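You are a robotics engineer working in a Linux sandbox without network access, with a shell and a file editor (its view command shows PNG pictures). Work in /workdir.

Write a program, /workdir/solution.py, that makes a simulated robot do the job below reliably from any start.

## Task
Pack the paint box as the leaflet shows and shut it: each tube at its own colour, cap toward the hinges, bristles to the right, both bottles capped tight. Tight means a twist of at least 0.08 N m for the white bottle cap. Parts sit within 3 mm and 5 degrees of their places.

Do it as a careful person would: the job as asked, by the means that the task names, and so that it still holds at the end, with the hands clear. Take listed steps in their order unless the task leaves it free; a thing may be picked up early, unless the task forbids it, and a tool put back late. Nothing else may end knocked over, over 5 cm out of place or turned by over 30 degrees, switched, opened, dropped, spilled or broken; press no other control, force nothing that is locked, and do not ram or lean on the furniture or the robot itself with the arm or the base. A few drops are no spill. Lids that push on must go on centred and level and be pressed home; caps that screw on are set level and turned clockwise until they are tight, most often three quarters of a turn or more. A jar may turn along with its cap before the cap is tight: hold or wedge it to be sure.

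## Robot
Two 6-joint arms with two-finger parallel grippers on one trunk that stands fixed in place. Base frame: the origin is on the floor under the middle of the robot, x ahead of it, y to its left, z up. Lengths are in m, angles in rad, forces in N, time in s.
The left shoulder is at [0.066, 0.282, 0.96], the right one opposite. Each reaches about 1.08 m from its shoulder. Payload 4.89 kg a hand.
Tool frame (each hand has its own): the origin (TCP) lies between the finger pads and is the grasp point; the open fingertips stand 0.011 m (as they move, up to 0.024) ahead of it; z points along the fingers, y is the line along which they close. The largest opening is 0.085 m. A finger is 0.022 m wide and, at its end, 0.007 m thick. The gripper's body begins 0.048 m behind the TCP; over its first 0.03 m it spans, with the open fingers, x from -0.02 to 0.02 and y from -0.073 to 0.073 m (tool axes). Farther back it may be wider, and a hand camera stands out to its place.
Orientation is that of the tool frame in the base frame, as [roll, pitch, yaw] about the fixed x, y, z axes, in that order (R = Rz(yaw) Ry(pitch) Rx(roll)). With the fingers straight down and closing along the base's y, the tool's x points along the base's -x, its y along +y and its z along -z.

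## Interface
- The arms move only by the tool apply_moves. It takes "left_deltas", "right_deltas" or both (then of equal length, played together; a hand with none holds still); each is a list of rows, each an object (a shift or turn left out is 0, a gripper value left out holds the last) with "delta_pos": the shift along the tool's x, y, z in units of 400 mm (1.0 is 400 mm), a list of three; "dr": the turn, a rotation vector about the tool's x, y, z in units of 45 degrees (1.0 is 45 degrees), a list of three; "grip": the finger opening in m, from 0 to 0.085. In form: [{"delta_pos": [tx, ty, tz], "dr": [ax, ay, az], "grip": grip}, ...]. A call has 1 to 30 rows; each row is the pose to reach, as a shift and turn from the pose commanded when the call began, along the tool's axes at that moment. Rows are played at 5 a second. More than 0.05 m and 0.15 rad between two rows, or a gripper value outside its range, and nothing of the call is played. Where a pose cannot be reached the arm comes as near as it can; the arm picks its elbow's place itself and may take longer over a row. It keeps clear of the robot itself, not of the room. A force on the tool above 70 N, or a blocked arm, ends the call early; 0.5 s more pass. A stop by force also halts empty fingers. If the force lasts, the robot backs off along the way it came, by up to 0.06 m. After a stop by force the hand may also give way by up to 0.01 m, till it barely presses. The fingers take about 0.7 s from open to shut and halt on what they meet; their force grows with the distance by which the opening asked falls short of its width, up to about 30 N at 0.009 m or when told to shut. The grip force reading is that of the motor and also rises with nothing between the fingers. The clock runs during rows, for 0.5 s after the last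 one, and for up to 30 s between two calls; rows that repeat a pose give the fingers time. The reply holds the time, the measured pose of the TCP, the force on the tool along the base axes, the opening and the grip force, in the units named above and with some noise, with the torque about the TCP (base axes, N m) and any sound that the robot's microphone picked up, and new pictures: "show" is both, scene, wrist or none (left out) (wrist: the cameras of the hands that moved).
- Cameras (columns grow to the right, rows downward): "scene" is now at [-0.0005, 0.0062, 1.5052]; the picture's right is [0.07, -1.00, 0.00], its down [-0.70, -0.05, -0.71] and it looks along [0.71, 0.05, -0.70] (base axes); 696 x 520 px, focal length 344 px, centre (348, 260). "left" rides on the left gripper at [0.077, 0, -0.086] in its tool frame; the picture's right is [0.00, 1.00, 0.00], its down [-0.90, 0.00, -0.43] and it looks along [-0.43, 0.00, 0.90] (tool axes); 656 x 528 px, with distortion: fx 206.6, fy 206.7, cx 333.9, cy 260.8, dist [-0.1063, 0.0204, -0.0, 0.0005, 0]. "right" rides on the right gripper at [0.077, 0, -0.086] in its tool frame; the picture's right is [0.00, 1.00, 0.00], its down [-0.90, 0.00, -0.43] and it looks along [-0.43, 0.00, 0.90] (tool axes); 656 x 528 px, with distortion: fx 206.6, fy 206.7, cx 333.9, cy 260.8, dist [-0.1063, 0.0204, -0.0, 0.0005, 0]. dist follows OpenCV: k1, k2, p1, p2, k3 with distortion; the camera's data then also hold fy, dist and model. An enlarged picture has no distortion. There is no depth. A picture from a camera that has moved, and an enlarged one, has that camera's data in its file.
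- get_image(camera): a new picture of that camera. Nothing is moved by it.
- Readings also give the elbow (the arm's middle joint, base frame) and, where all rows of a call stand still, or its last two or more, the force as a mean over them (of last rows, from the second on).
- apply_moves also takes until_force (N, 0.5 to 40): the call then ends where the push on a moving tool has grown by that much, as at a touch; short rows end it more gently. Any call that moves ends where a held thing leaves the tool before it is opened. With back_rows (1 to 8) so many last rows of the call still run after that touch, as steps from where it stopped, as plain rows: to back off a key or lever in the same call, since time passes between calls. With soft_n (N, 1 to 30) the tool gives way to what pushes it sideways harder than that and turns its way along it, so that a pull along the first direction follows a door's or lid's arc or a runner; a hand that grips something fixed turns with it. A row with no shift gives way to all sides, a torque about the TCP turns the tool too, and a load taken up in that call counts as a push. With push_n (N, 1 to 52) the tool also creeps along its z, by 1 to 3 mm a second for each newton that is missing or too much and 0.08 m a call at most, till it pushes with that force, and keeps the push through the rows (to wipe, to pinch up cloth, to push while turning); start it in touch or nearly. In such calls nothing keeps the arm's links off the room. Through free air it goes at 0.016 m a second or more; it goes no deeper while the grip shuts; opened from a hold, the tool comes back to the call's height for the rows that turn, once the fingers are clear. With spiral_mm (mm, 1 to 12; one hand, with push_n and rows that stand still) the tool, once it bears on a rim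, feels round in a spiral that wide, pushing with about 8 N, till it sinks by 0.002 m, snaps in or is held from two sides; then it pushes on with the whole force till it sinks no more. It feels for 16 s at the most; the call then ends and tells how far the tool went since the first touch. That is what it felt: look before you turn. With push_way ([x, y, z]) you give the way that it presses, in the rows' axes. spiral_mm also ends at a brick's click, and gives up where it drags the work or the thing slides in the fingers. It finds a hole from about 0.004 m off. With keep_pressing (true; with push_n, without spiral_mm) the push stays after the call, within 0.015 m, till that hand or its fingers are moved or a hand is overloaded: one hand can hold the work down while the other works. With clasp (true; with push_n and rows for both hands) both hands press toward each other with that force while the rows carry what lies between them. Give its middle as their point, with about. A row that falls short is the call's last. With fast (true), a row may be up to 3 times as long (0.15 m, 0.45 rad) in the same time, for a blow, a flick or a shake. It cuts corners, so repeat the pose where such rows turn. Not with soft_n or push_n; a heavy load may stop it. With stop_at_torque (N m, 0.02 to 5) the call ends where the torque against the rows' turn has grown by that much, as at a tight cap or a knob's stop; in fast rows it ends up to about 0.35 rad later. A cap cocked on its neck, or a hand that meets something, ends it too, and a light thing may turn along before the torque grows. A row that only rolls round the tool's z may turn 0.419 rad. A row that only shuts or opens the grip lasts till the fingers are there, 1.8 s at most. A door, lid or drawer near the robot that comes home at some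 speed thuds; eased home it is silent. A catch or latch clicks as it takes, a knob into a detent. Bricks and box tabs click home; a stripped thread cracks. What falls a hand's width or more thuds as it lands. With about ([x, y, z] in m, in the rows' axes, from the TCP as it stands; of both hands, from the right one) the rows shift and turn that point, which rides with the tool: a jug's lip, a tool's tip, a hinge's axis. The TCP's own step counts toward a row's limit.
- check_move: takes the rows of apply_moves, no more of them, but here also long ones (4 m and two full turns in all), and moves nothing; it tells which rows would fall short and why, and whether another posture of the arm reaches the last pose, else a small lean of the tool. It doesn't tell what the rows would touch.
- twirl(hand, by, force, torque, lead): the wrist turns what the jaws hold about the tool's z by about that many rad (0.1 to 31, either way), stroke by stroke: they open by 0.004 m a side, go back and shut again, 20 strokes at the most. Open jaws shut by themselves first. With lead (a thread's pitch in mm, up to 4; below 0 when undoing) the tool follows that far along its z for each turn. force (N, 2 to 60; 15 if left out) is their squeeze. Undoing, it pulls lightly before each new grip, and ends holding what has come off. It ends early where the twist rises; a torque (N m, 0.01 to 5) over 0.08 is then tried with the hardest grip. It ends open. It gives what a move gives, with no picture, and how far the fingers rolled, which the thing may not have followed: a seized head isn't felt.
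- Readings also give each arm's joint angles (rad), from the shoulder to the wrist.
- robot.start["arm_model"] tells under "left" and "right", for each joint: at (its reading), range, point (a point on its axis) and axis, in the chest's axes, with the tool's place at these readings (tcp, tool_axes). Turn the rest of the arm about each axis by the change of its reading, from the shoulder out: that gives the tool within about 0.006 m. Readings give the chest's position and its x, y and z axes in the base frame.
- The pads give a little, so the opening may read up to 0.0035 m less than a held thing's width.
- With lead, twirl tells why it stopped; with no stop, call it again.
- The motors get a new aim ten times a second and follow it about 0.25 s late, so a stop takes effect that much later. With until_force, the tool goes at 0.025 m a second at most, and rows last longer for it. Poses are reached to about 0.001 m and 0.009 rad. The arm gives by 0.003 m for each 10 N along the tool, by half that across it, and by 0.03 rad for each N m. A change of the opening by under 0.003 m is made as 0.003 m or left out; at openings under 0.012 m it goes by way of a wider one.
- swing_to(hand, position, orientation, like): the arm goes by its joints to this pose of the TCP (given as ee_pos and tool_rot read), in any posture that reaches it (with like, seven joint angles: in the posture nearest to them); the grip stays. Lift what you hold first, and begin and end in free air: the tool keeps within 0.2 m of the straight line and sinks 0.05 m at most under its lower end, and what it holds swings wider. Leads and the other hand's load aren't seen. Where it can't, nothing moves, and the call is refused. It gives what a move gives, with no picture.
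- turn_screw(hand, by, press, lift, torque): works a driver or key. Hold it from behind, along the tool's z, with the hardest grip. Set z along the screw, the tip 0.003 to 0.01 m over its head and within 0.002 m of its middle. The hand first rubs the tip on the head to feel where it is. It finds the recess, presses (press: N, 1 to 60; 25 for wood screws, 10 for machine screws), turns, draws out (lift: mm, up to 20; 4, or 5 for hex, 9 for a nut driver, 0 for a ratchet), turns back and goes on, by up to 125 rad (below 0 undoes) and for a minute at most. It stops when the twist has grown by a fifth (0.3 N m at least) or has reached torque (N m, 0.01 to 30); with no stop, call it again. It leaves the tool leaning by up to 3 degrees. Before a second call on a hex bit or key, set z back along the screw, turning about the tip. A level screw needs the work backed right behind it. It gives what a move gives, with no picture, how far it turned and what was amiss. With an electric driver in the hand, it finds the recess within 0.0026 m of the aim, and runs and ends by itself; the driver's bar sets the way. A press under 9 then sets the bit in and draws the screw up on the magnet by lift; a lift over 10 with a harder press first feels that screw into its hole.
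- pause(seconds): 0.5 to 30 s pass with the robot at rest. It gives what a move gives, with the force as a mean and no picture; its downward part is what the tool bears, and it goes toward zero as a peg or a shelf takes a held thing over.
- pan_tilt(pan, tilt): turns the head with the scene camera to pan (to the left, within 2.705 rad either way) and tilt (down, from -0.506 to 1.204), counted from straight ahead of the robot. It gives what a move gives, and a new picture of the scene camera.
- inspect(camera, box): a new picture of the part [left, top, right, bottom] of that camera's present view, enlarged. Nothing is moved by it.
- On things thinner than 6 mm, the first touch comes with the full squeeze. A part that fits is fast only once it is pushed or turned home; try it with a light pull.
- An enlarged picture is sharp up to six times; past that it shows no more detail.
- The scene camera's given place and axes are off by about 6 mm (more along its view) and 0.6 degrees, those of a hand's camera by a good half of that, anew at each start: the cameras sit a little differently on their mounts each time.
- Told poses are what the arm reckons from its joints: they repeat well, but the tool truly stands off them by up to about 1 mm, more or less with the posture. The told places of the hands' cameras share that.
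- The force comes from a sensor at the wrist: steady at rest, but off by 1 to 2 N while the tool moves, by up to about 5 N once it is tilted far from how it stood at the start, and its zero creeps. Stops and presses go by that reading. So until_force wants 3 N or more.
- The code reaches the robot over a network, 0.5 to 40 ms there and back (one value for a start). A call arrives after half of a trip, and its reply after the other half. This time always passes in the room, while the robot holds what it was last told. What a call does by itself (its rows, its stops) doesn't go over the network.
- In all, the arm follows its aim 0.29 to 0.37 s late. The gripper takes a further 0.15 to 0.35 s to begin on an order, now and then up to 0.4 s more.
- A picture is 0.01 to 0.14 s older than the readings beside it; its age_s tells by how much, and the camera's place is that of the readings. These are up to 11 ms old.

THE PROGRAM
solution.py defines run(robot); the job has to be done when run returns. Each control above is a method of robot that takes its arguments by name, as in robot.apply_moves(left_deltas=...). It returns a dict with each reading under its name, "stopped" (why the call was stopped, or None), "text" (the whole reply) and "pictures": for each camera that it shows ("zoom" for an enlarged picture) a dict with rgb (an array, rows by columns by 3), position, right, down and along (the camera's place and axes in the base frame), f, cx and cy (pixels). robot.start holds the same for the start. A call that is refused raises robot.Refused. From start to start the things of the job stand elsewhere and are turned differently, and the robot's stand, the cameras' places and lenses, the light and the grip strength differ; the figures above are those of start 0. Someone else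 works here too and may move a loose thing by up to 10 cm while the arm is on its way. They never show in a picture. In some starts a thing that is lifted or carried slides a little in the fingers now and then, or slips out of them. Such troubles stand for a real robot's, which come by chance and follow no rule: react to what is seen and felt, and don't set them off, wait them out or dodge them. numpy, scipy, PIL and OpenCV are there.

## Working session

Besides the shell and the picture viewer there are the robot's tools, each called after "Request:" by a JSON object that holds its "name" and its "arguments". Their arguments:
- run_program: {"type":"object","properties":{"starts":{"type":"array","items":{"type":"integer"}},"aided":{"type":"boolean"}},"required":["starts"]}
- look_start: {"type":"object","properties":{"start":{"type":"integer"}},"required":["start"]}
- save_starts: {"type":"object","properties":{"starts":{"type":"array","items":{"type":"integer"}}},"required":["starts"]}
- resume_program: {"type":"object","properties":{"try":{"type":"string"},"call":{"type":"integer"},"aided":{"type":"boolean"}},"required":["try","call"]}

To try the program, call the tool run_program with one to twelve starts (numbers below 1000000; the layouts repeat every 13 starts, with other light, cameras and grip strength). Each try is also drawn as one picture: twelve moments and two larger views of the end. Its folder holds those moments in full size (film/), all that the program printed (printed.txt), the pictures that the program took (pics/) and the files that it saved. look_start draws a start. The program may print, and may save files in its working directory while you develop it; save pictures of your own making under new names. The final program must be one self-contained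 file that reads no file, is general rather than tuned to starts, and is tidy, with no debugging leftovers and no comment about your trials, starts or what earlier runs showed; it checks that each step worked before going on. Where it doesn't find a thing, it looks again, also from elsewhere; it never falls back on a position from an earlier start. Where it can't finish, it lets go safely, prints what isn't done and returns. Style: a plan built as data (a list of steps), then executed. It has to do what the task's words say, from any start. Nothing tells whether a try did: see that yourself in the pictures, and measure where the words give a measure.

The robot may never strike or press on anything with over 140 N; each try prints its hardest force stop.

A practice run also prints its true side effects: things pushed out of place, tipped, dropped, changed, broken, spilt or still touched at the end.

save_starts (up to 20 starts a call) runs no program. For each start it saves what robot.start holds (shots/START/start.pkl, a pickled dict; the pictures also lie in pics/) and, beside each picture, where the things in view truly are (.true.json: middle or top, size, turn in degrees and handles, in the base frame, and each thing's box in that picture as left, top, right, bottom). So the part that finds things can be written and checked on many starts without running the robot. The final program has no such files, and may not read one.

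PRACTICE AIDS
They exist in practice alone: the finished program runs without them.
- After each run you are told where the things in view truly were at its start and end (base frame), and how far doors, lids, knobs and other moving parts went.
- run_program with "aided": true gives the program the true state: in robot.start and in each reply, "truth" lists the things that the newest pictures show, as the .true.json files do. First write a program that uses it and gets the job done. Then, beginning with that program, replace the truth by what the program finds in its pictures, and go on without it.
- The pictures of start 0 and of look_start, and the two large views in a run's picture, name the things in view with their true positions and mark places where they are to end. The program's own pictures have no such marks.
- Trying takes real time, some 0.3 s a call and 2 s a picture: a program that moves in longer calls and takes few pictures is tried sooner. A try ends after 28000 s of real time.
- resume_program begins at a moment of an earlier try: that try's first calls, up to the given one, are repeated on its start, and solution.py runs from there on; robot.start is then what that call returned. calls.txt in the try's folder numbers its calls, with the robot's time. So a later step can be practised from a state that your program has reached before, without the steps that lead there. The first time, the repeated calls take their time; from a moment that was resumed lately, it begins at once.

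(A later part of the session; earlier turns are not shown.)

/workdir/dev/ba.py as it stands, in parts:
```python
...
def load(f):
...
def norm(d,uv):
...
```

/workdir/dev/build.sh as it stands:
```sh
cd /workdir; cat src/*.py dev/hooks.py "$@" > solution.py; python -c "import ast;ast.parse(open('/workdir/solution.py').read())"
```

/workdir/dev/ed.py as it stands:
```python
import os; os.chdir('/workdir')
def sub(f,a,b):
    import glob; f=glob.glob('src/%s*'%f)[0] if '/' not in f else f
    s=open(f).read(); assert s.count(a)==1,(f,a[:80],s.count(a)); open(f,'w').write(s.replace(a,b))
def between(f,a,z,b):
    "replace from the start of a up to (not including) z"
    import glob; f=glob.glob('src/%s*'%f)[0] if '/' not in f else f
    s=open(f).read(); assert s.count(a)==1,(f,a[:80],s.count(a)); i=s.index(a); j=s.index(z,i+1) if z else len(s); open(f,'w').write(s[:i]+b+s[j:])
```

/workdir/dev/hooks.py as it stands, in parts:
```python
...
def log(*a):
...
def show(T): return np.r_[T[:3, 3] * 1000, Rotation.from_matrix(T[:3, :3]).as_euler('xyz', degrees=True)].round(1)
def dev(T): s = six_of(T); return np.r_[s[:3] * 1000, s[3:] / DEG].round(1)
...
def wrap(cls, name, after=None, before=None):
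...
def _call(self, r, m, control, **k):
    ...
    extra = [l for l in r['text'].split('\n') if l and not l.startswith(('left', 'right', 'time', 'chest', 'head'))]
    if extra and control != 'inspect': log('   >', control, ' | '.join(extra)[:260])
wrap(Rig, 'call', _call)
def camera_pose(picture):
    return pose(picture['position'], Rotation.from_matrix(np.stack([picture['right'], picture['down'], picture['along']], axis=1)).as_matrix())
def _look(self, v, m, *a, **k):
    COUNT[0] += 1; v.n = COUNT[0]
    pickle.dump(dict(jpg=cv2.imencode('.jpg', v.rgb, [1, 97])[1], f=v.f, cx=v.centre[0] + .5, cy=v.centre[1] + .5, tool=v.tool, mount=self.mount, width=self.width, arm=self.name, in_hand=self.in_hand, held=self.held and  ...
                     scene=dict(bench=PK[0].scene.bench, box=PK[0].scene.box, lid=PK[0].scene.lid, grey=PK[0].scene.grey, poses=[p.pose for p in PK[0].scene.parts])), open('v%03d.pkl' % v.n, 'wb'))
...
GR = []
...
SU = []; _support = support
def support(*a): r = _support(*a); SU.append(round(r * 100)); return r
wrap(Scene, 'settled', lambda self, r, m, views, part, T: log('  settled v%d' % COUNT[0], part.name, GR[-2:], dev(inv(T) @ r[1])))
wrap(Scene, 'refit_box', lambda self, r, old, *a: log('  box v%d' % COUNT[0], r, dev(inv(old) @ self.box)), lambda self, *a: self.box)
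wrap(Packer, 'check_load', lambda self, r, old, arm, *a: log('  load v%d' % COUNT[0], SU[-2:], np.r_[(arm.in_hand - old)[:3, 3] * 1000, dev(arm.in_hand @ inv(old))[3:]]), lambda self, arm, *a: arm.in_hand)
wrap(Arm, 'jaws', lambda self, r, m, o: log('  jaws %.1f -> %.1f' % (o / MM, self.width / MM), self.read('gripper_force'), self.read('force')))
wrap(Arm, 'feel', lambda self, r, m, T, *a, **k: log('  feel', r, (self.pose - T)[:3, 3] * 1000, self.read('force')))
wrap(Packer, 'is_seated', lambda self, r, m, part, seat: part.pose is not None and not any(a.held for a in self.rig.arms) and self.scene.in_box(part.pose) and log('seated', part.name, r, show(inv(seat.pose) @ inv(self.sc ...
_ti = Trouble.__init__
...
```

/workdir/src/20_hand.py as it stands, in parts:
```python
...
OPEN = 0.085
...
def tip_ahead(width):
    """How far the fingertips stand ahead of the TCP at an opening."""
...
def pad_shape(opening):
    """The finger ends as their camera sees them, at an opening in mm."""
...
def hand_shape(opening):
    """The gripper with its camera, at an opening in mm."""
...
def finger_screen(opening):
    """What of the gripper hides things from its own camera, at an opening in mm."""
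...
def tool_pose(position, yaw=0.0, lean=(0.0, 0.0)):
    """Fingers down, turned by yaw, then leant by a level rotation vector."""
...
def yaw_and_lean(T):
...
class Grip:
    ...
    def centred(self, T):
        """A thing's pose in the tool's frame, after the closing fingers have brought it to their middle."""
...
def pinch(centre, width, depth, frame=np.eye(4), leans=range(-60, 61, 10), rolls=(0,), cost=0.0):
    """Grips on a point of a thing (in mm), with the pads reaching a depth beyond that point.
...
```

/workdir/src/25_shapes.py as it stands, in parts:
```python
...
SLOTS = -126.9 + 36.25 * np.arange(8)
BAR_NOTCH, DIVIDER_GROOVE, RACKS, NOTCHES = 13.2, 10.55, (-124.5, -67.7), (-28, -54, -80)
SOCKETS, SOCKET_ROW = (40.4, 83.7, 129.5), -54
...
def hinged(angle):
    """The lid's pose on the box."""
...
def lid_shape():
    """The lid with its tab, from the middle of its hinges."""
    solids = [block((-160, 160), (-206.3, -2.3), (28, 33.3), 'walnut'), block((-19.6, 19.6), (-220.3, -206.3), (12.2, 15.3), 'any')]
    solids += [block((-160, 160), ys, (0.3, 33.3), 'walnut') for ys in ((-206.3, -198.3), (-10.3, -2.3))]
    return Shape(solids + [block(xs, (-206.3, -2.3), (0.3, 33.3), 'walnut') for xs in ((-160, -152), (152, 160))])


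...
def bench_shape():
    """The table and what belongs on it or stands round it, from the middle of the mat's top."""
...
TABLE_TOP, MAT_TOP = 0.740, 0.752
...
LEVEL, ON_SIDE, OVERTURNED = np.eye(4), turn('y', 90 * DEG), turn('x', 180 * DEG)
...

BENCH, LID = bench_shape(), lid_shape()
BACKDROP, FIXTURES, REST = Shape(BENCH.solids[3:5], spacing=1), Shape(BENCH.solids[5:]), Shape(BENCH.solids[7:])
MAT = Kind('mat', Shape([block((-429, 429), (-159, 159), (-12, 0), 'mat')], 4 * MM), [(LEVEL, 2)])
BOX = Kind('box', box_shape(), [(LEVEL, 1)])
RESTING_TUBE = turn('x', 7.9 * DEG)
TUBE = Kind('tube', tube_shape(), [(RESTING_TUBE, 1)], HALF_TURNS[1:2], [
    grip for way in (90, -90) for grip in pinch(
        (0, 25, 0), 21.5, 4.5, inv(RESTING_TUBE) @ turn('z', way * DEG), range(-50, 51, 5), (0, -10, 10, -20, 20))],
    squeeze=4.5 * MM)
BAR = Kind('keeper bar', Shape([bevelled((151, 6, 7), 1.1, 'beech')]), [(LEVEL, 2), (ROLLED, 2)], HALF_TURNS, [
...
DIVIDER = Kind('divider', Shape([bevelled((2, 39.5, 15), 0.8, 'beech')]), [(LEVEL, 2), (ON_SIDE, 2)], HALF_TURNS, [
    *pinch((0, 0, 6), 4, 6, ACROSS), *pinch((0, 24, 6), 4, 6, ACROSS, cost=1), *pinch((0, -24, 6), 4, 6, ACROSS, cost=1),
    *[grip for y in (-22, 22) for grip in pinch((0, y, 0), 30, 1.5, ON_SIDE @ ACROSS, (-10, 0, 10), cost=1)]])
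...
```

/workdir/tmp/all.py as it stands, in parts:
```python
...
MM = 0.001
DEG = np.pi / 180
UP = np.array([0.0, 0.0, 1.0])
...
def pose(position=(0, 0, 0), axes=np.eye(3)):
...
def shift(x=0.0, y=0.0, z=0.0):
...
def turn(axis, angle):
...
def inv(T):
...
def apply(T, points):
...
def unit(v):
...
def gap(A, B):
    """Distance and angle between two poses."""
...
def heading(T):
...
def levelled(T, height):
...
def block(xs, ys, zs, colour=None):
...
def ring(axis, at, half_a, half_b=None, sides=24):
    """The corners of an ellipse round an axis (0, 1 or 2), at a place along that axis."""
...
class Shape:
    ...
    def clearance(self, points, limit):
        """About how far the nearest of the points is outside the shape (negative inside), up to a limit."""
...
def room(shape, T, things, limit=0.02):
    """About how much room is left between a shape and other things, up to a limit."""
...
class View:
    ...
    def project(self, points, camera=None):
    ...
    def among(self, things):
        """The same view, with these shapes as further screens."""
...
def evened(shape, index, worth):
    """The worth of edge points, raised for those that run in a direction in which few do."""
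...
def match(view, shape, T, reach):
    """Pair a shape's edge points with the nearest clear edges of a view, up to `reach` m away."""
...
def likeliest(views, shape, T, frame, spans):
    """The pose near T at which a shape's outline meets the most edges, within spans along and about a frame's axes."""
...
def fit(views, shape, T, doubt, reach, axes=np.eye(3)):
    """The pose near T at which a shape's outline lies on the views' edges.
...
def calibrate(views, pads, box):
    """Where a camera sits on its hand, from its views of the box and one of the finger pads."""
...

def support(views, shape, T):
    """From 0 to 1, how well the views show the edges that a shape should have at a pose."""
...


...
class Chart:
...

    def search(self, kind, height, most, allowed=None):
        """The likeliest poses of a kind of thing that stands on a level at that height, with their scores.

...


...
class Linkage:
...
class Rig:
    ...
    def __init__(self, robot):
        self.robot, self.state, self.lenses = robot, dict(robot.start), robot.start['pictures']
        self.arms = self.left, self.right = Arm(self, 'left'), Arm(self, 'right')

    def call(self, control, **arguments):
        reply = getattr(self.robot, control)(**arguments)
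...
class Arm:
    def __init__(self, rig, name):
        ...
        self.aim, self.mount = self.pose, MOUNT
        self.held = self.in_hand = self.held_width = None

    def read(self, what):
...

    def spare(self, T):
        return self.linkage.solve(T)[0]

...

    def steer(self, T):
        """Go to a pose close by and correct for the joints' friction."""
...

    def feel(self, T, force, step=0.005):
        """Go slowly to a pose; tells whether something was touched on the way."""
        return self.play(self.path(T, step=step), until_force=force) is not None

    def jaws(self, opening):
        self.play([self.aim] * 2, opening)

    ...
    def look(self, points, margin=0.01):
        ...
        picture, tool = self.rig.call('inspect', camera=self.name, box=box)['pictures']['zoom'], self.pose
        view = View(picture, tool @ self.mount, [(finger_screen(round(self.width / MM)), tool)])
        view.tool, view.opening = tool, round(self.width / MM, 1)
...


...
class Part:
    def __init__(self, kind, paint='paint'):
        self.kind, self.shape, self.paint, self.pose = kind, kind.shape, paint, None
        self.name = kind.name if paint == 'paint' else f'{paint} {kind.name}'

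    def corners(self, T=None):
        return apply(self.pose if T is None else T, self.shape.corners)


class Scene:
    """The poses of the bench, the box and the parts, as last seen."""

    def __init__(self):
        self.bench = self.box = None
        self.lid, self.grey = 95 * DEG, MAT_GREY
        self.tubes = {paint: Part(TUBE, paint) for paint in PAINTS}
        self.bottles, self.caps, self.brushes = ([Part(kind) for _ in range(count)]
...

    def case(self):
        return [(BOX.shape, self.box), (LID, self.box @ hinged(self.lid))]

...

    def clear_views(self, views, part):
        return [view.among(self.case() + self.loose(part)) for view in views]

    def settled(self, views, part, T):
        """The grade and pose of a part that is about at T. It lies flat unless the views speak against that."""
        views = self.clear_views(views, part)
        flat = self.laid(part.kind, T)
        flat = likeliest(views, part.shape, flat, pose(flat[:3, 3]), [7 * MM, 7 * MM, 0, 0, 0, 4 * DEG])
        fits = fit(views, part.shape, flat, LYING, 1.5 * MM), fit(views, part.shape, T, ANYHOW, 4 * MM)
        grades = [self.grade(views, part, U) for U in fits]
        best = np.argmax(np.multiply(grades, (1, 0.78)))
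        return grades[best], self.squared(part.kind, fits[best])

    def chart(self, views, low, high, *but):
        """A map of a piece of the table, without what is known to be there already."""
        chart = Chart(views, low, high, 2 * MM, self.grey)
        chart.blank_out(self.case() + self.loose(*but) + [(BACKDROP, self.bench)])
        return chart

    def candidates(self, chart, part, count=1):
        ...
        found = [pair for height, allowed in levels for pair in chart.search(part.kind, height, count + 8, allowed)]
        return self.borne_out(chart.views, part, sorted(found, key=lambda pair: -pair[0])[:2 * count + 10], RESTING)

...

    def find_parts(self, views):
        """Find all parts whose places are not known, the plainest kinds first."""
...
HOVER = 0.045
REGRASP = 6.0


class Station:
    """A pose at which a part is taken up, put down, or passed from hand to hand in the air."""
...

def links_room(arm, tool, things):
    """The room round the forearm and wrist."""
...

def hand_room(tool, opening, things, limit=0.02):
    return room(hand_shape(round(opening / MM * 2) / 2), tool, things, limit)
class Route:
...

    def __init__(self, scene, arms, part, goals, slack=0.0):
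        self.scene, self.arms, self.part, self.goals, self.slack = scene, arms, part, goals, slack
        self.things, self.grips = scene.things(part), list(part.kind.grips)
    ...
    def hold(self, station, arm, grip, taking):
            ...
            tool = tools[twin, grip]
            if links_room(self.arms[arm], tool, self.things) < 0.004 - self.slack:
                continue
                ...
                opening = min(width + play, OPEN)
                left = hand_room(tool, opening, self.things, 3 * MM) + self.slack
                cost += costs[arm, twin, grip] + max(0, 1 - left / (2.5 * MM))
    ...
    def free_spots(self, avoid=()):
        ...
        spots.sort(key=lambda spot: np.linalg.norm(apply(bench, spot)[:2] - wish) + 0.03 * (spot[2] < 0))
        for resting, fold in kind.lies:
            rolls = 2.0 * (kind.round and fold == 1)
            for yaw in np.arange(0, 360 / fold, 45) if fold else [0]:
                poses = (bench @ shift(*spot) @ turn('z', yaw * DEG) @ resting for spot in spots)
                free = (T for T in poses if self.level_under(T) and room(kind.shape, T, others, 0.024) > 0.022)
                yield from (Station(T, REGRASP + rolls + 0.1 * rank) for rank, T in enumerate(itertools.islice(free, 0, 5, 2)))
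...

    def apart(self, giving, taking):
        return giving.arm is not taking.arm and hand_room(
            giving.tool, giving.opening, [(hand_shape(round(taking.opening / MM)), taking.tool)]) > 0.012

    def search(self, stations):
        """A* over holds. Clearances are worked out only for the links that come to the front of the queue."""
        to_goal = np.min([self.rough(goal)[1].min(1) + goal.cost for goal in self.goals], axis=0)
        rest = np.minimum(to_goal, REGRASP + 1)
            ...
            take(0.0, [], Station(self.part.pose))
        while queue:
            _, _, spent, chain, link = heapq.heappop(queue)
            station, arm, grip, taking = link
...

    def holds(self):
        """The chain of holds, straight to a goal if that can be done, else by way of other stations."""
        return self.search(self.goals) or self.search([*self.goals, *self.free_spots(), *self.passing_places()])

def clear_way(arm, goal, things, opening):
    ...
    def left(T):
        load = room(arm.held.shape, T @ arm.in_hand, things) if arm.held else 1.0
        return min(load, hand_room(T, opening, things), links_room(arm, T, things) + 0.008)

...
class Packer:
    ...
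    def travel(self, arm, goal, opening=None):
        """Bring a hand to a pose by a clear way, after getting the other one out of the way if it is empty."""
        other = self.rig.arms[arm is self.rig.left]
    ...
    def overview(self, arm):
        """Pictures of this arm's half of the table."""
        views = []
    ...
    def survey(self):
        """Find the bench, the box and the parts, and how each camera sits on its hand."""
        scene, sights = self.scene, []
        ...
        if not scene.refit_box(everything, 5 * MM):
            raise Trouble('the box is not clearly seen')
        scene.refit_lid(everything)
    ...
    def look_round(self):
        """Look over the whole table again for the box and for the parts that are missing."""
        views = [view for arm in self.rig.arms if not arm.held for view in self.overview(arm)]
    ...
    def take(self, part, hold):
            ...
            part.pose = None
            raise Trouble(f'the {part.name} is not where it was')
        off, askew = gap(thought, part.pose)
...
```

View /workdir/tmp/a.png

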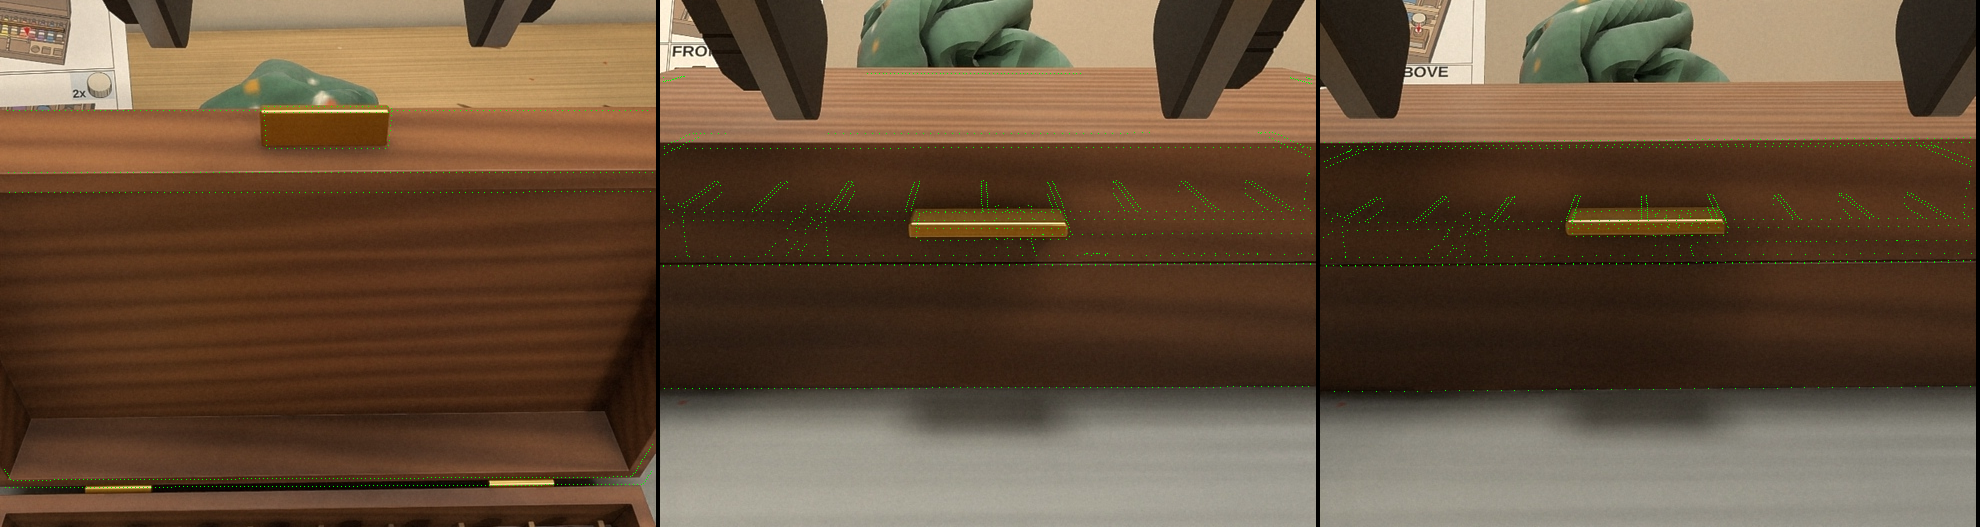

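```bash
cd /workdir && python - <<'E'
exec(open('dev/ed.py').read())
sub('25',"(28, 33.3), 'walnut'), block((-19.6, 19.6), (-220.3, -206.3), (12.2, 15.3), 'any')]","(28, 34), 'walnut'), block((-20, 20), (-220.3, -206.3), (12.7, 15.8), 'any')]")
sub('25',"ys, (0.3, 33.3), 'walnut') for ys in","ys, (0.3, 34), 'walnut') for ys in")
sub('25',"(-206.3, -2.3), (0.3, 33.3), 'walnut') for xs","(-206.3, -2.3), (0.3, 34), 'walnut') for xs")
sub('25',"BENCH, LID = bench_shape(), lid_shape()\n","BENCH, LID, STAND = bench_shape(), lid_shape(), shift(0.395, 0.0845, 0.015)\n")
sub('25','''    grip for way in (90, -90) for grip in pinch(
        (0, 25, 0), 21.5, 4.5, inv(RESTING_TUBE) @ turn('z', way * DEG), range(-50, 51, 5), (0, -10, 10, -20, 20))],
    squeeze=4.5 * MM)''','''    grip for way in (90, -90) for depth, step, cost in ((4.5, 5, 0), (2, 10, 2)) for grip in pinch(
        (0, 25, 0), 21.5, depth, inv(RESTING_TUBE) @ turn('z', way * DEG), range(-50, 51, step), (0, -10, 10, -20, 20), cost)],
    squeeze=4.5 * MM)''')
# vision: evidence
between('30',"def support(views, shape, T):",None,'''def edges_borne(views, shape, T):
    """The worth of each edge point that a shape should show at a pose, and from 0 to 1 how well the views show it."""
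    borne = []
    for view in views:
        index, pixels, _, worth, strength = match(view, shape, T, 0.6 * MM)
        points = apply(T, shape.points[index])
        miss = np.linalg.norm(view.project(points) - pixels, axis=1)
        allowed = np.maximum(0.9, 0.45 * MM * view.f / np.linalg.norm(points - view.camera[:3, 3], axis=1))
        borne.append((index, worth, strength / (1 + (miss / allowed) ** 4)))
    return map(np.concatenate, zip(*borne))


def support(views, shape, T):
    """From 0 to 1, how well the views show a shape's edges at a pose."""
    index, worth, strength = edges_borne(views, shape, T)
    worth = evened(shape, index, worth) if len(index) else worth
    return worth @ strength / (worth.sum() + 1.5)


def right_way_up(views, shape, T):
    """Of a cup's pose and the same overturned, the one that explains more edges."""
    def explained(U):
        _, worth, strength = edges_borne(views, shape, U)
        return worth @ (strength - 0.35)

    return max((T, T @ OVERTURNED), key=explained)
''')
# arm
sub('50',"        self.arms = self.left, self.right = Arm(self, 'left'), Arm(self, 'right')\n","""        self.arms = self.left, self.right = Arm(self, 'left'), Arm(self, 'right')
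        self.left.other, self.right.other = self.right, self.left
""")
sub('50',"        self.held = self.in_hand = self.held_width = None\n","        self.other = self.held = self.in_hand = self.held_width = None\n")
sub('50',"    def spare(self, T):\n","""    def hand(self):
        return hand_shape(round(self.width / MM)), self.pose

    def spare(self, T):
""")
between('50',"    def steer(self, T):","    def jaws(",'''    def steer(self, T, within=0.25 * MM):
        """Go to a pose close by and correct for the joints' friction."""
        self.move(T)
        for _ in range(3):
            off, askew = gap(self.pose, T)
            if max(off, 0.1 * askew) < within:
                break
            self.move(self.aim @ inv(self.pose) @ T)
        self.aim = T

    def feel(self, T, force=4, step=0.005):
        """Go slowly to a pose, or until something is touched; tells how far short of it the tool is."""
        self.play(self.path(T, step=step), until_force=force)
        return (T - self.pose)[:3, 3] @ unit((T - self.aim)[:3, 3]) if gap(self.aim, T)[0] > 1e-6 else 0.0

    def press(self, T, force):
        """Shift sideways to over or under a pose, while pushing straight down."""
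        level = pose((*T[:2, 3], self.aim[2, 3]), T[:3, :3])
        self.rig.call('apply_moves', **{self.name + '_deltas': self.rows(self.path(level, step=MM) + [level] * 2)},
                      push_n=force, push_way=(-UP @ self.aim[:3, :3]).tolist())
        self.aim = pose((*T[:2, 3], self.pose[2, 3]), T[:3, :3])

''')
sub('50',"[(finger_screen(round(self.width / MM)), tool)])","[(finger_screen(round(self.width / MM)), tool), self.other.hand()])")
# scene
sub('55',"self.kind, self.shape, self.paint, self.pose = kind, kind.shape, paint, None\n","""self.kind, self.shape, self.paint = kind, kind.shape, paint
        self.pose, self.last_seen, self.searches = None, None, 0
""")
sub('55',"""        return apply(self.pose if T is None else T, self.shape.corners)
""","""        return apply(self.pose if T is None else T, self.shape.corners)

    def lose(self):
        self.pose, self.last_seen = None, self.pose
""")
sub('55',"self.lid, self.grey = 95 * DEG, MAT_GREY\n","self.lid, self.grey, self.mirages = 95 * DEG, MAT_GREY, []\n")
sub('55',"""    def case(self):
        return [(BOX.shape, self.box), (LID, self.box @ hinged(self.lid))]""","""    def case(self, box=None):
        box = self.box if box is None else box
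        return [(BOX.shape, box), (LID, box @ hinged(self.lid))]""")
between('55',"    def clear_views(self, views, part):","    def chart(",'''    def clear_views(self, views, part):
        return [view.among(self.case() + self.loose(part) + [(FIXTURES, self.bench)]) for view in views]

    def nearby(self, views, part, T, doubt):
        """The pose of a part that is within a few mm of T."""
        T = likeliest(views, part.shape, T, pose(T[:3, 3]), [8 * MM, 8 * MM, 0, 0, 0, 5 * DEG * (not part.kind.round)])
        return fit(views, part.shape, T, doubt, 1.5 * MM)

    def settled(self, views, part, T):
        """The grade and pose of a part that is about at T. It lies flat unless the views speak against that."""
        views = self.clear_views(views, part)
        fits = [self.nearby(views, part, self.laid(part.kind, T), LYING), fit(views, part.shape, T, ANYHOW, 4 * MM)]
        fits.append(fit(views, part.shape, self.nearby(views, part, T, RESTING), ANYHOW, 2 * MM))
        grades = [self.grade(views, part, U) for U in fits]
        best = np.argmax(np.multiply(grades, (1, 0.86, 0.86)))
        T = right_way_up(views, part.shape, fits[best]) if part.kind.round else fits[best]
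        return grades[best], self.squared(part.kind, T)

''')
between('55',"        return self.borne_out(chart.views, part, sorted(found","    def find_parts(",'''        found = sorted(found, key=lambda pair: -pair[0])[:2 * count + 10]
        return self.borne_out(chart.views, part, found + [(1.0, self.bench @ STAND)] * (part.kind is DIVIDER), RESTING)

    def borne_out(self, views, part, found, doubt):
        """Fit and grade the poses that a search has found, and leave out those at which other things are."""
        views, graded, kept = self.clear_views(views, part), [], []
        for score, T in found:
            T = fit(views, part.shape, T, doubt, 3 * MM)
            trust = score ** 0.2 * (1 if self.within(self.bench, T[:3, 3], (0.445, 0.175)) else 0.8)
            trust *= 0.5 ** sum(kind is part.kind and gap(T, U)[0] < 0.015 for kind, U in self.mirages)
            if room(part.shape, T, self.things(part)[1:]) > -3.5 * MM:
                graded.append((self.grade(views, part, T), trust, self.squared(part.kind, T)))
        for mark, _, T in sorted(graded, key=lambda entry: -entry[0] * entry[1]):
            if room(part.shape, T, [(part.shape, U) for _, U in kept]) > 1 * MM:
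                kept.append((mark, T))
        return kept

    def find_near(self, views, part, place):
        """Find a part that has fallen or been moved, on the table or on any level of the box."""
        chart = Chart(views, place[:2] - 0.14 - part.kind.radius, place[:2] + 0.14 + part.kind.radius, 2 * MM, self.grey)
        chart.blank_out([(BACKDROP, self.bench)])
        found = [pair for height in MAT_TOP + np.array([-12, 0, 6, 12, 18, 26, 34]) * MM
                 for pair in chart.search(part.kind, height, 6)]
        known = [other.pose for other in self.parts if other.kind is part.kind and other.pose is not None]
        found = [(score, T) for score, T in found if all(gap(T, U)[0] > 0.008 for U in known)]
        for mark, T in self.borne_out(views, part, sorted(found, key=lambda pair: -pair[0])[:30], ANYHOW)[:1]:
            part.pose = T if mark > SEEN else None

''')
# plan
sub('60',"REGRASP = 6.0\n","""REGRASP = 6.0
PARKING = {'left': tool_pose((0.50, 0.30, 1.06), -35 * DEG, (-14 * DEG, -20 * DEG)),
           'right': tool_pose((0.48, -0.38, 1.06), 50 * DEG, (19 * DEG, -16 * DEG))}
""")
between('60',"def links_room(","def hand_room(",'''def links_line(arm, tool):
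    joints = arm.linkage.solve(tool)[2]
    return np.vstack([np.linspace(a, b, count) for a, b, count in zip(joints, joints[1:], (14, 5, 4, 2))])


def links_room(arm, tool, things, other_tool):
    """The room round the forearm and wrist, to the bench, the box and the other arm."""
    line = links_line(arm, tool)
    apart = np.linalg.norm(line[:, None] - links_line(arm.other, other_tool), axis=2).min()
    return min([apart - 0.07] + [shape.clearance(apply(inv(T), line), 0.08) for shape, T in things[:3]]) - 0.05


''')
sub('60',"""    def __init__(self, scene, arms, part, goals, slack=0.0):
        self.scene, self.arms, self.part, self.goals, self.slack = scene, arms, part, goals, slack""","""    def __init__(self, scene, arms, part, goals=()):
        self.scene, self.arms, self.part, self.goals = scene, arms, part, list(goals)""")
sub('60',"self.things) < 0.004 - self.slack:","self.things, PARKING[self.arms[arm].other.name]) < 0.004:")
sub('60',"self.things, 3 * MM) + self.slack","self.things, 3 * MM)")
sub('60',"""        for resting, fold in kind.lies:
            rolls = 2.0 * (kind.round and fold == 1)
""","""        for resting, fold in kind.lies:
            rolls, size = 2.0 * (kind.round and fold == 1), np.ptp(apply(resting, kind.shape.corners), axis=0)
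            if size[:2].min() < 0.4 * size[2]:
                continue
""")
between('60',"    def apart(self, giving, taking):","    def search(",'''    def apart(self, giving, taking):
        """Whether two hands can have the part at once."""
        return (giving.arm is not taking.arm and links_room(giving.arm, giving.tool, [], taking.tool) > 0.01
                and all(hand_room(giving.tool, giving.opening, [(hand_shape(round(taking.opening / MM)), T)]) > 0.01
                        for T in (taking.tool, taking.backed())))

''')
sub('60',"        while queue:\n","        while queue and self.hold.cache_info().misses < 2500:\n")
sub('60',"links_room(arm, T, things) + 0.008)","links_room(arm, T, things, arm.other.aim) + 0.008)")
E
cat > src/70_skills.py <<'E'


# ---------------------------------------------------------------------------------- looking

# Rounds of places from which the left and the right hand look over the table: x, y, z and lean in degrees.
LOOKOUTS = [(((0.82, 0.33, 1.06, 10), (0.78, 0.10, 1.06, 10)), ((0.78, -0.12, 1.06, 10), (0.82, -0.38, 1.06, 10))),
            (((0.62, 0.33, 1.03, 0), (0.58, 0.08, 1.03, 0)), ((0.58, -0.10, 1.03, 0), (0.62, -0.38, 1.03, 0))),
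            (((0.93, 0.38, 1.06, 15), (0.90, 0.12, 1.08, 15)), ((0.90, -0.14, 1.08, 15), (0.93, -0.42, 1.06, 15)))]


class Watcher:
    """The robot at the bench: it moves its hands about and keeps track of where things are."""

    def __init__(self, robot):
        self.rig, self.scene = Rig(robot), Scene()

    def way(self, arm, goal, opening=None):
        if self.scene.bench is None:
            return [shift(z=max(0.0, goal[2, 3] - arm.aim[2, 3])) @ arm.aim, goal]
        return clear_way(arm, goal, self.scene.things(arm.held) + [arm.other.hand()], max(arm.width, opening or 0))

    def go(self, arm, goal, opening=None):
        arm.move(*self.way(arm, goal, opening), grip=opening)
        if arm.held:
            arm.held.pose = arm.pose @ arm.in_hand

    def park(self, arm):
        if max(gap(arm.aim, PARKING[arm.name])) > 0.02:
            self.go(arm, PARKING[arm.name], None if arm.held else arm.width)
        if not arm.held and arm.width < OPEN - 5 * MM:
            arm.jaws(OPEN)

    def travel(self, arm, goal, opening=None):
        """Bring a hand to a pose by a clear way, after getting the other one out of the way if it is empty."""
        if not arm.other.held:
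            self.park(arm.other)
        self.go(arm, goal, opening)

    def reachable(self, arm, poses, opening):
        """Those of the poses at which a hand has room, with the other one parked."""
        things = self.scene.things() if self.scene.bench is not None else []
        return [T for T in poses if arm.spare(T) > 0.006 and hand_room(T, opening, things) > 0.008
                and links_room(arm, T, things, PARKING[arm.other.name]) > 0.006]

    def overview(self, arm, lookouts):
        """Pictures of this arm's half of the table."""
        views = []
        places = [tool_pose((x, y, z), lean=(0, -lean * DEG)) for x, y, z, lean in lookouts[self.rig.arms.index(arm)]]
        for T in self.reachable(arm, places, OPEN):
            self.travel(arm, T, OPEN)
            x, y = T[:2, 3]
            views.append(arm.look(np.array([(x - 0.22, y - 0.25, MAT_TOP), (x - 0.22, y + 0.25, MAT_TOP), (x + 0.32, y, MAT_TOP)])))
        return views

    def survey(self):
        """Find the bench, the box and the parts, and how each camera sits on its hand."""
        scene, sights = self.scene, []
        for arm in self.rig.arms:
            views = self.overview(arm, LOOKOUTS[0])
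            pads = arm.look(apply(arm.pose, pad_shape(round(arm.width / MM, 1)).corners), 0.006)
            pads.screens = []
            sights.append((arm, views, pads))
        everything = [view for _, views, _ in sights for view in views]
        scene.find_box(everything)
        for arm, views, pads in sights:
            arm.mount = calibrate(views, pads, scene.box)
        scene.find_bench(everything)
        if not scene.refit_box(everything, 5 * MM):
            raise Trouble('the box is not clearly seen')
        scene.refit_lid(everything)
        if abs(heading(inv(scene.bench) @ scene.box)) > 90 * DEG:
            everything += [view for arm in self.rig.arms[::-1] for view in self.overview(arm, LOOKOUTS[1])]
        scene.find_parts(everything)

    def look_round(self, lookouts=LOOKOUTS[0]):
        """Look over the whole table again for the box and for the parts that are missing."""
        for arm in self.rig.arms:
            if arm.held:
                self.park(arm)
        views = [view for arm in self.rig.arms if not arm.held for view in self.overview(arm, lookouts)]
        if not self.scene.refit_box(views):
            self.scene.find_box(views)
        self.scene.find_parts(views)

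    def look_about(self, place):
        """Pictures of a piece of the table from up to three sides."""
        arm = max(self.rig.arms, key=lambda arm: arm.spare(tool_pose((*place[:2], 0.9))))
        foot, views = np.r_[np.clip(place[0], 0.6, 1.05), place[1], MAT_TOP], []
        for yaw in (-55, 0, 55):
            poses = [pose(foot) @ turn('z', yaw * DEG) @ tool_pose((-back, 0, height), lean=(0, -back * 2))
                     for height in (0.15, 0.2, 0.29) for back in (0, 0.05, 0.12)]
            for T in self.reachable(arm, poses, OPEN)[:1]:
                self.travel(arm, T, OPEN)
                views.append(arm.look(foot + ring(2, 0, 0.15, sides=8)))
        return views

    def look_for(self, part):
        """Seek a part close round where it was last, and then all over the table, each time from elsewhere."""
        if part.last_seen is not None and part.searches % 3 == 0:
            views = self.look_about(part.last_seen[:3, 3])
            if views:
                self.scene.refit_box(views)
                self.scene.find_near(views, part, part.last_seen[:3, 3])
        if part.pose is None:
            self.look_round(LOOKOUTS[part.searches % 3])
        part.searches += 1

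    def sight(self, arm, part, hover, opening):
        """Look at a part from beside a hover pose and from that pose; it is lost unless it is about where it was."""
        views = []
        aside = [shift(z=up) @ hover @ shift(y=side) for up, far in ((0.02, 0.06), (0.05, 0.06), (0.06, 0.02), (0, 0.03))
                 for side in sorted((far, -far), key=lambda side: gap(arm.aim, hover @ shift(y=side))[0])]
        for T in self.reachable(arm, aside, opening)[:1] + [hover]:
            self.travel(arm, T, opening)
            views.append(arm.look(part.corners(), 0.012))
        if self.scene.in_box(part.pose):
            self.scene.refit_box(views)
        mark, T = self.scene.settled(views, part, part.pose)
        if mark < SEEN:
            self.scene.mirages.append((part.kind, part.pose))
            part.lose()
            raise Trouble(f'the {part.name} is not where it was')
        part.pose, part.searches = T, 0

    def side_view(self, arm, target):
        """The other hand's picture of a load over its target, with that camera's place set right by the box."""
        scene = self.scene
        view = arm.other.look(np.vstack([arm.held.corners(), apply(scene.box, BOX.shape.corners)]))
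        seen = fit([view.among(scene.case()[1:] + scene.loose())], BOX.shape, scene.box, FLAT, 5 * MM)
        view.camera = shift(*(target - seen @ inv(scene.box) @ target)[:3, 3]) @ view.camera
        return view

    def check_load(self, arm, views):
        """Find from pictures how a part now sits in the fingers."""
        part, pads = arm.held, arm.pose @ shift(z=tip_ahead(arm.width) - 4 * MM)
        views = self.scene.clear_views(views, part)

        def best_of(spans, doubt):
            T = likeliest(views, part.shape, part.pose, pads, spans)
            T = likeliest(views, part.shape, T, pads, np.divide(spans, 6))
            T = fit(views, part.shape, T, doubt, 1.5 * MM, pads[:3, :3])
            return support(views, part.shape, T), T

        kept, slid = best_of([2 * MM, 0, 0, 0, 0, 0], GRIPPED), best_of([9 * MM, 0, 9 * MM, 0, 18 * DEG, 0], SLID)
        if max(kept[0], slid[0]) < 1.25 * SEEN:
            slid = max(slid, best_of([20 * MM, 0, 14 * MM, 0, 60 * DEG, 0], SLID), key=lambda pair: pair[0])
        mark, T = kept if kept[0] > 0.88 * slid[0] else slid
        if mark < SEEN:
            raise Trouble(f'the {part.name} is not seen in the fingers')
        part.pose, arm.in_hand = T, inv(arm.pose) @ T
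E
cat > src/72_handling.py <<'E'


# ---------------------------------------------------------------------------------- taking and putting

WIGGLE = [(x * size * MM, y * size * MM) for size in (1.4, 2.8) for x, y in ((0, 1), (0, -1), (1, 0), (-1, 0))]


class Seat:
    """A part's place in the box (in mm), how deep it is let in there, and the offsets at which it may be let go."""

    def __init__(self, place, depth, resting=LEVEL, releases=((0, 0, 0.3),), askew=4 * DEG):
        self.pose, self.depth, self.askew = shift(*np.array(place) * MM) @ resting, depth * MM, askew
        self.releases = np.array(releases) * MM

    def stations(self, box):
        return [Station(box @ shift(*offset) @ self.pose, np.abs(offset) @ (1000, 1000, 400), final=True)
                for offset in self.releases]

    def takes(self, box, kind, T):
        """Whether a thing at this pose sits in the seat."""
        seated = box @ self.pose
        if kind.round:
            askew = np.arccos(np.clip(seated[:3, 2] @ T[:3, 2], -1, 1))
        else:
            askew = min(gap(seated @ twin, T)[1] for twin in kind.twins)
        return gap(seated, T)[0] < 2.4 * MM and askew < self.askew


class Handler(Watcher):
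    """The robot at the bench, as it moves parts."""

    def grasp(self, part, hold):
        """Feel down round a part and close the fingers on it."""
        arm = hold.arm
        arm.steer(hold.backed(0.028), 0.7 * MM)
        if arm.feel(hold.tool, 5) > 2 * MM:
            arm.move(hold.backed())
            raise Trouble(f'the fingers met something on their way to the {part.name}')
        arm.jaws(hold.grip.width - part.kind.squeeze)
        if not -3 * MM < arm.width - hold.grip.width < 2.5 * MM:
            self.release(hold)
            raise Trouble(f'the fingers did not close on the {part.name}')
        arm.held, arm.held_width, arm.in_hand = part, arm.width, hold.grip.centred(inv(arm.pose) @ part.pose)

    def release(self, hold):
        arm = hold.arm
        arm.jaws(hold.opening)
        arm.held, hold.tool = None, arm.aim
        arm.move(hold.backed())

    def take(self, part, hold):
        """Close a hand on a part, unless a close look shows that it needs another grip; tells whether it did."""
        thought = part.pose
        self.sight(hold.arm, part, hold.backed(), hold.opening)
        seen = min((part.pose @ twin for twin in part.kind.twins), key=lambda T: gap(T, thought)[1])
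        off, askew = gap(thought, seen)
        part.pose, hold.tool = seen, seen @ inv(thought) @ hold.tool
        if off > 8 * MM or askew > 8 * DEG or hand_room(hold.tool, hold.opening, self.scene.things(part)) < -0.3 * MM:
            return False
        self.grasp(part, hold)
        return True

    def hand_over(self, part, giving, taking):
        self.travel(giving.arm, giving.tool)
        if self.take(part, taking):
            self.release(giving)
            self.park(giving.arm)
        giving.arm.in_hand = inv(giving.arm.pose) @ part.pose

    def set_down(self, part, hold):
        arm = hold.arm
        self.travel(arm, shift(z=HOVER) @ hold.tool)
        arm.feel(shift(z=-2 * MM) @ hold.tool, step=0.002)
        part.pose = self.scene.squared(part.kind, hold.part_pose)
        self.release(hold)

    def line_up(self, part, hold, height):
        """Look at the load and the box, and bring the load over its place; tells whether it sat as was thought."""
        arm, scene = hold.arm, self.scene
        seated, part.pose = inv(scene.box) @ hold.part_pose, arm.pose @ arm.in_hand
        view = arm.look(np.vstack([part.corners(), part.corners(hold.part_pose)]), 0.012)
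        if not scene.refit_box([view]):
            self.look_round()
            return False
        hold.part_pose, part.pose = scene.box @ seated, arm.pose @ arm.in_hand
        self.check_load(arm, [view, self.side_view(arm, hold.part_pose)])
        tool = hold.part_pose @ inv(arm.in_hand)
        off, askew = gap(tool, hold.tool)
        if off > 3 * MM or askew > 3 * DEG:
            return False
        hold.tool = tool
        arm.steer(shift(z=height) @ tool, 0.25 * MM if arm.aim[2, 3] < tool[2, 3] + height + 3 * MM else 1)
        return True

    def work_in(self, hold):
        """Press a load lightly on the rim that has stopped it, and shift it about; tells whether it sank in."""
        arm = hold.arm
        for offset in WIGGLE:
            aside = self.scene.box[:3, :2] @ offset
            arm.press(shift(*aside) @ hold.tool, 5)
            if arm.pose[2, 3] - hold.tool[2, 3] < 1.5 * MM:
                arm.move(shift(*aside * 0.4) @ hold.tool)
                return True
        return False

    def insert(self, part, hold, seat):
        """Let a part into its place, let go of it and see how it sits."""
        arm, scene, entry = hold.arm, self.scene, seat.depth + 3 * MM
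        self.travel(arm, shift(z=HOVER) @ hold.tool)
        if not (self.line_up(part, hold, entry) and self.line_up(part, hold, entry)):
            return
        if arm.feel(hold.tool, step=0.0015) > 2 * MM and not self.work_in(hold):
            arm.move(shift(z=HOVER) @ hold.tool)
            raise Trouble(f'the {part.name} did not go in')
        self.release(hold)
        part.pose = scene.box @ seat.pose
        view = arm.look(part.corners(), 0.015)
        scene.refit_box([view])
        views = scene.clear_views([view], part)
        part.pose = scene.nearby(views, part, part.pose, RESTING)
        if scene.grade(views, part, part.pose) < SEEN or not seat.takes(scene.box, part.kind, part.pose):
            self.sight(arm, part, hold.backed(), hold.opening)

    def advance(self, part, goals, seat=None):
        """Make the next move that brings a part nearer to one of its goals."""
        holds = Route(self.scene, self.rig.arms, part, goals).holds()
        if not holds:
            self.give_up(part)
            raise Trouble(f'there is no way to move the {part.name}')
        hold = holds[0]
        if hold.arm.held is not part:
            if self.take(part, hold):
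                hold.arm.move(shift(z=HOVER) @ hold.arm.aim)
        elif hold.station.airborne:
            self.hand_over(part, *holds[:2])
        elif hold.station.final and seat:
            self.insert(part, hold, seat)
        else:
            self.set_down(part, hold)

    def give_up(self, part):
        """Put a part down wherever there is room, if a hand has it, and forget where it is."""
        for arm in self.rig.arms:
            if arm.held is part:
                route = Route(self.scene, [arm], part)
                holds = route.to_free_spot()
                if holds:
                    self.set_down(part, holds[0])
        if not self.holder(part):
            part.lose()

    def holder(self, part):
        return next((arm for arm in self.rig.arms if arm.held is part), None)

    def recover(self, trouble):
        """After a mishap, find out what the hands still hold, and lift those that are close to things."""
        print(trouble)
        self.rig.call('pause', seconds=1)
        for arm in self.rig.arms:
            if arm.held and arm.width < arm.held_width - 2.2 * MM:
                part, arm.held = arm.held, None
                if not self.holder(part):
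                    part.pose = arm.pose @ arm.in_hand
                    part.lose()
            if self.scene.bench is not None and hand_room(arm.pose, arm.width, self.scene.things(arm.held)) < 0.008:
                arm.play(arm.path(shift(z=HOVER) @ arm.aim))

    def persist(self, done, attempt, tries, failure):
        """Make attempts until something is done, recovering from each mishap."""
        for _ in range(tries):
            if done():
                return
            try:
                attempt()
            except Trouble as trouble:
                self.recover(trouble)
        if not done():
            raise Trouble(failure)

    def is_seated(self, part, seat):
        return part.pose is not None and not self.holder(part) and seat.takes(self.scene.box, part.kind, part.pose)

    def pack(self, part, seat):
        def attempt():
            if part.pose is None:
                self.look_for(part)
            else:
                self.advance(part, seat.stations(self.scene.box), seat)

        self.persist(lambda: self.is_seated(part, seat), attempt, 24, f'the {part.name} is not in its place')
E
cat > src/75_closing.py <<'E'


# ---------------------------------------------------------------------------------- the box, the caps and the lid

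BOX_GRIP = tool_pose((0.130, SOCKET_ROW * MM, 0.009 + tip_ahead(0.06)), 90 * DEG)
CAP_GRIP = tool_pose((0, 0, tip_ahead(0.025) - 4.5 * MM), 90 * DEG)
CAP_LOOSE, CAP_TIGHT, CAP_TORQUE = 57, 52, 0.14


class Packer(Handler):
    """The robot at the bench, with all that the job asks of it."""

    def find_everything(self):
        self.persist(lambda: any(part.pose is not None for part in self.scene.parts), self.survey, 3, 'the things are not in sight')

    def box_turns(self):
        """The ways to slide the box round, as an arm, its grip and the box's poses."""
        scene = self.scene
        angle = heading(inv(scene.box) @ scene.bench)
        for x, y, sweep in itertools.product((0, 0.015, -0.015, 0.03), (-0.02, -0.035), (angle, angle - np.sign(angle) * 2 * np.pi)):
            pivot = pose(apply(scene.bench, (x, y, 0)), levelled(scene.box, MAT_TOP)[:3, :3])
            boxes = np.array([pivot @ turn('z', part) for part in np.linspace(0, sweep, 2 + int(abs(sweep) / (6 * DEG)))])
            for arm, grip in itertools.product(self.rig.arms, (BOX_GRIP, BOX_GRIP @ turn('z', np.pi))):
                spare, rolls, _ = arm.linkage.solve(boxes @ grip)
                if abs(sweep) < 215 * DEG and spare.min() > 0.01 and np.abs(np.diff(rolls)).max() < 1 and all(
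                        links_room(arm, box @ grip, [(BENCH, scene.bench)] + scene.case(box), PARKING[arm.other.name]) > 0
                        and hand_room(box @ grip, 0.066, scene.case(box)[1:]) > 5 * MM for box in boxes[::3]):
                    yield arm, grip, boxes

    def turn_box(self):
        """Move one thing out of the box's way, or slide the box round if nothing is in it."""
        scene = self.scene

        def in_the_way(boxes):
            swept = [thing for box in boxes for thing in scene.case(box)]
            return [part for part in scene.parts if part.pose is not None and room(part.shape, part.pose, swept) < 5 * MM]

        ways = [(in_the_way(boxes), arm, grip, boxes) for arm, grip, boxes in self.box_turns()]
        if not ways:
            raise Trouble('there is no way to turn the box')
        blockers, arm, grip, boxes = min(ways, key=lambda way: len(way[0]))
        for part in [arm.held for arm in self.rig.arms if arm.held] or blockers[:1]:
            spots = Route(scene, self.rig.arms, part).free_spots([thing for box in boxes[::2] for thing in scene.case(box)])
            return self.advance(part, [Station(spot.pose, spot.cost, final=True) for spot in spots])
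        self.travel(arm, shift(z=HOVER) @ scene.box @ grip, 0.068)
        if not scene.refit_box([arm.look(apply(scene.box, [(0.06, -0.1, 0.04), (0.16, 0.05, 0.04), (0.16, -0.1, 0)]))]):
            return self.look_round()
        arm.steer(shift(z=0.035) @ scene.box @ grip, 0.7 * MM)
        if arm.feel(scene.box @ grip) > 2 * MM:
            raise Trouble('the fingers met something on their way to the box')
        arm.jaws(0.0)
        stopped = arm.play([T for box, then in zip([scene.box, *boxes], boxes) for T in arm.between(box @ grip, then @ grip, 0.008, 0.06)])
        scene.move_box(levelled(arm.pose @ inv(grip), MAT_TOP))
        arm.jaws(0.068)
        arm.move(shift(z=HOVER) @ arm.aim)
        views = self.look_about(scene.box[:3, 3])
        if stopped or not scene.refit_box(views, 8 * MM):
            self.look_round()

    def face_box(self):
        def facing():
            return abs(heading(inv(self.scene.bench) @ self.scene.box)) < 25 * DEG

        self.persist(facing, self.turn_box, 24, 'the box does not face the robot')

    def tighten(self, cap, seat):
        """Turn a cap that sits on its bottle until the twist is there; tells whether it went down and is tight."""
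        scene = self.scene
        arm = max(self.rig.arms, key=lambda arm: arm.spare(scene.box @ seat.pose @ CAP_GRIP))
        self.travel(arm, shift(z=HOVER) @ scene.box @ seat.pose @ CAP_GRIP, 0.035)
        scene.refit_box([arm.look(cap.corners(), 0.03)])
        tool = levelled(scene.box @ seat.pose, cap.pose[2, 3]) @ CAP_GRIP
        arm.steer(shift(z=0.014) @ tool)
        if arm.feel(tool, step=0.003) > 2 * MM:
            raise Trouble('the fingers met something on their way to the cap')
        reply = arm.twirl(by=14, torque=CAP_TORQUE, lead=2.5)
        cap.pose = levelled(cap.pose, min(cap.pose[2, 3], arm.pose[2, 3] - CAP_GRIP[2, 3]))
        arm.jaws(0.035)
        arm.move(shift(z=HOVER) @ arm.aim)
        self.sight(arm, cap, shift(z=HOVER) @ tool, 0.035)
        return 'rose to the torque' in reply['text']

    def screw_on(self, cap, x):
        loose, tight = Seat((x, SOCKET_ROW, CAP_LOOSE), 6, askew=10 * DEG), Seat((x, SOCKET_ROW, CAP_TIGHT), 0)
        halfway, twists = Seat((x, SOCKET_ROW, (CAP_LOOSE + CAP_TIGHT) / 2), 0, askew=10 * DEG), [False]

        def attempt():
            if not any(self.is_seated(cap, seat) for seat in (halfway, tight)):
                self.pack(cap, loose)
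            twists.append(self.tighten(cap, loose))

        self.persist(lambda: twists[-1] and self.is_seated(cap, tight), attempt, 4, 'the cap is not tight')

    def at_tab(self, angle):
        """The tool's pose when its fingertips pinch the sides of the lid's tab, with the lid so far open."""
        box = self.scene.box
        pivot = apply(box @ hinged(angle), (0, -0.2165, 0.01425))
        lean = np.interp(angle, (0, 95 * DEG), (50 * DEG, 25 * DEG))
        return tool_pose(pivot, heading(box) + np.pi / 2, box[:2, 0] * lean) @ shift(z=4 * MM - tip_ahead(0.04))

    def look_at_lid(self, arm):
        self.travel(arm, self.at_tab(self.scene.lid) @ shift(z=-0.06), 0.06)
        lid = self.scene.box @ hinged(self.scene.lid)
        self.scene.refit_lid([arm.look(apply(lid, [(-0.08, -0.22, 0.03), (0.08, -0.22, -0.03), (0, -0.1, 0)]))])

    def lower_lid(self):
        """Lead the lid down by its tab."""
        scene = self.scene
        arc = np.array([self.at_tab(angle) for angle in np.linspace(scene.lid, 0, 10)])
        arm = max(self.rig.arms, key=lambda arm: arm.spare(arc).min())
        self.look_at_lid(arm)
        arm.steer(self.at_tab(scene.lid) @ shift(z=-0.02), 0.7 * MM)
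        arm.feel(self.at_tab(scene.lid), 5)
        arm.jaws(0.034)
        if arm.width > 0.037:
            steps = np.r_[np.arange(scene.lid, 6 * DEG, -2.5 * DEG), np.arange(min(scene.lid, 6 * DEG), 0, -0.5 * DEG)]
            arm.play([self.at_tab(angle) for angle in steps[steps > 2 * DEG]])
            arm.play([self.at_tab(angle) for angle in steps[steps <= 2 * DEG]] + [self.at_tab(0)], until_force=6)
            scene.lid = min(steps, key=lambda angle: gap(self.at_tab(angle), arm.pose)[0], default=0.0)
        arm.jaws(0.06)
        arm.move(arm.aim @ shift(z=-0.06))
        self.look_at_lid(arm)

    def shut_lid(self):
        self.persist(lambda: self.scene.lid < 1.2 * DEG, self.lower_lid, 3, 'the lid is not shut')

    def stand_back(self):
        """Put down what the hands hold and take them clear of the bench."""
        for arm in self.rig.arms:
            self.persist(lambda: not arm.held, lambda: self.give_up(arm.held), 3, f'the {arm.name} hand is not empty')
        for arm in self.rig.arms:
            self.persist(lambda: gap(arm.aim, PARKING[arm.name])[0] < 0.02, lambda: self.park(arm), 3, f'the {arm.name} hand is not clear')
E
cat > src/80_plan.py <<'E'


# ---------------------------------------------------------------------------------- the job

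def plan(scene):
    """The leaflet's steps, each as its words, the skill that does it and that skill's arguments."""
    tube_releases = [(x, 0, z) for x in (0, -1, 1) for z in (2.6, 3.5, 5)]
    return [
        ('find the box and the parts', Packer.find_everything),
        ('turn the box to face the robot', Packer.face_box),
        *[(f'lay the {tube.name} in its slot', Packer.pack, tube, Seat((x, 46.3, 12.3), 6, RESTING_TUBE, tube_releases))
          for tube, x in zip(scene.tubes.values(), SLOTS)],
        ('lay the keeper bar over the tubes', Packer.pack, scene.bar, Seat((0, BAR_NOTCH, 29.3), 15.7)),
        ('slide the divider in', Packer.pack, scene.divider, Seat((DIVIDER_GROOVE, SOCKET_ROW, 21), 32)),
        ('stand the dipper in its socket', Packer.pack, scene.dipper, Seat((SOCKETS[0], SOCKET_ROW, 21), 12)),
        *[('stand a bottle in its socket', Packer.pack, bottle, Seat((x, SOCKET_ROW, 31), 12))
          for bottle, x in zip(scene.bottles, SOCKETS[1:])],
        *[('screw a cap on tight', Packer.screw_on, cap, x) for cap, x in zip(scene.caps, SOCKETS[1:])],
        *[('lay a brush in the racks', Packer.pack, brush, Seat((-74, y, 30.3), 8, releases=((0, 0, 0.5), (0, 0, 3))))
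          for brush, y in zip(scene.brushes, NOTCHES)],
        ('shut the lid', Packer.shut_lid),
    ]


def run(robot):
    packer = Packer(robot)
    steps = plan(packer.scene)
    try:
        while steps:
            _, skill, *arguments = steps[0]
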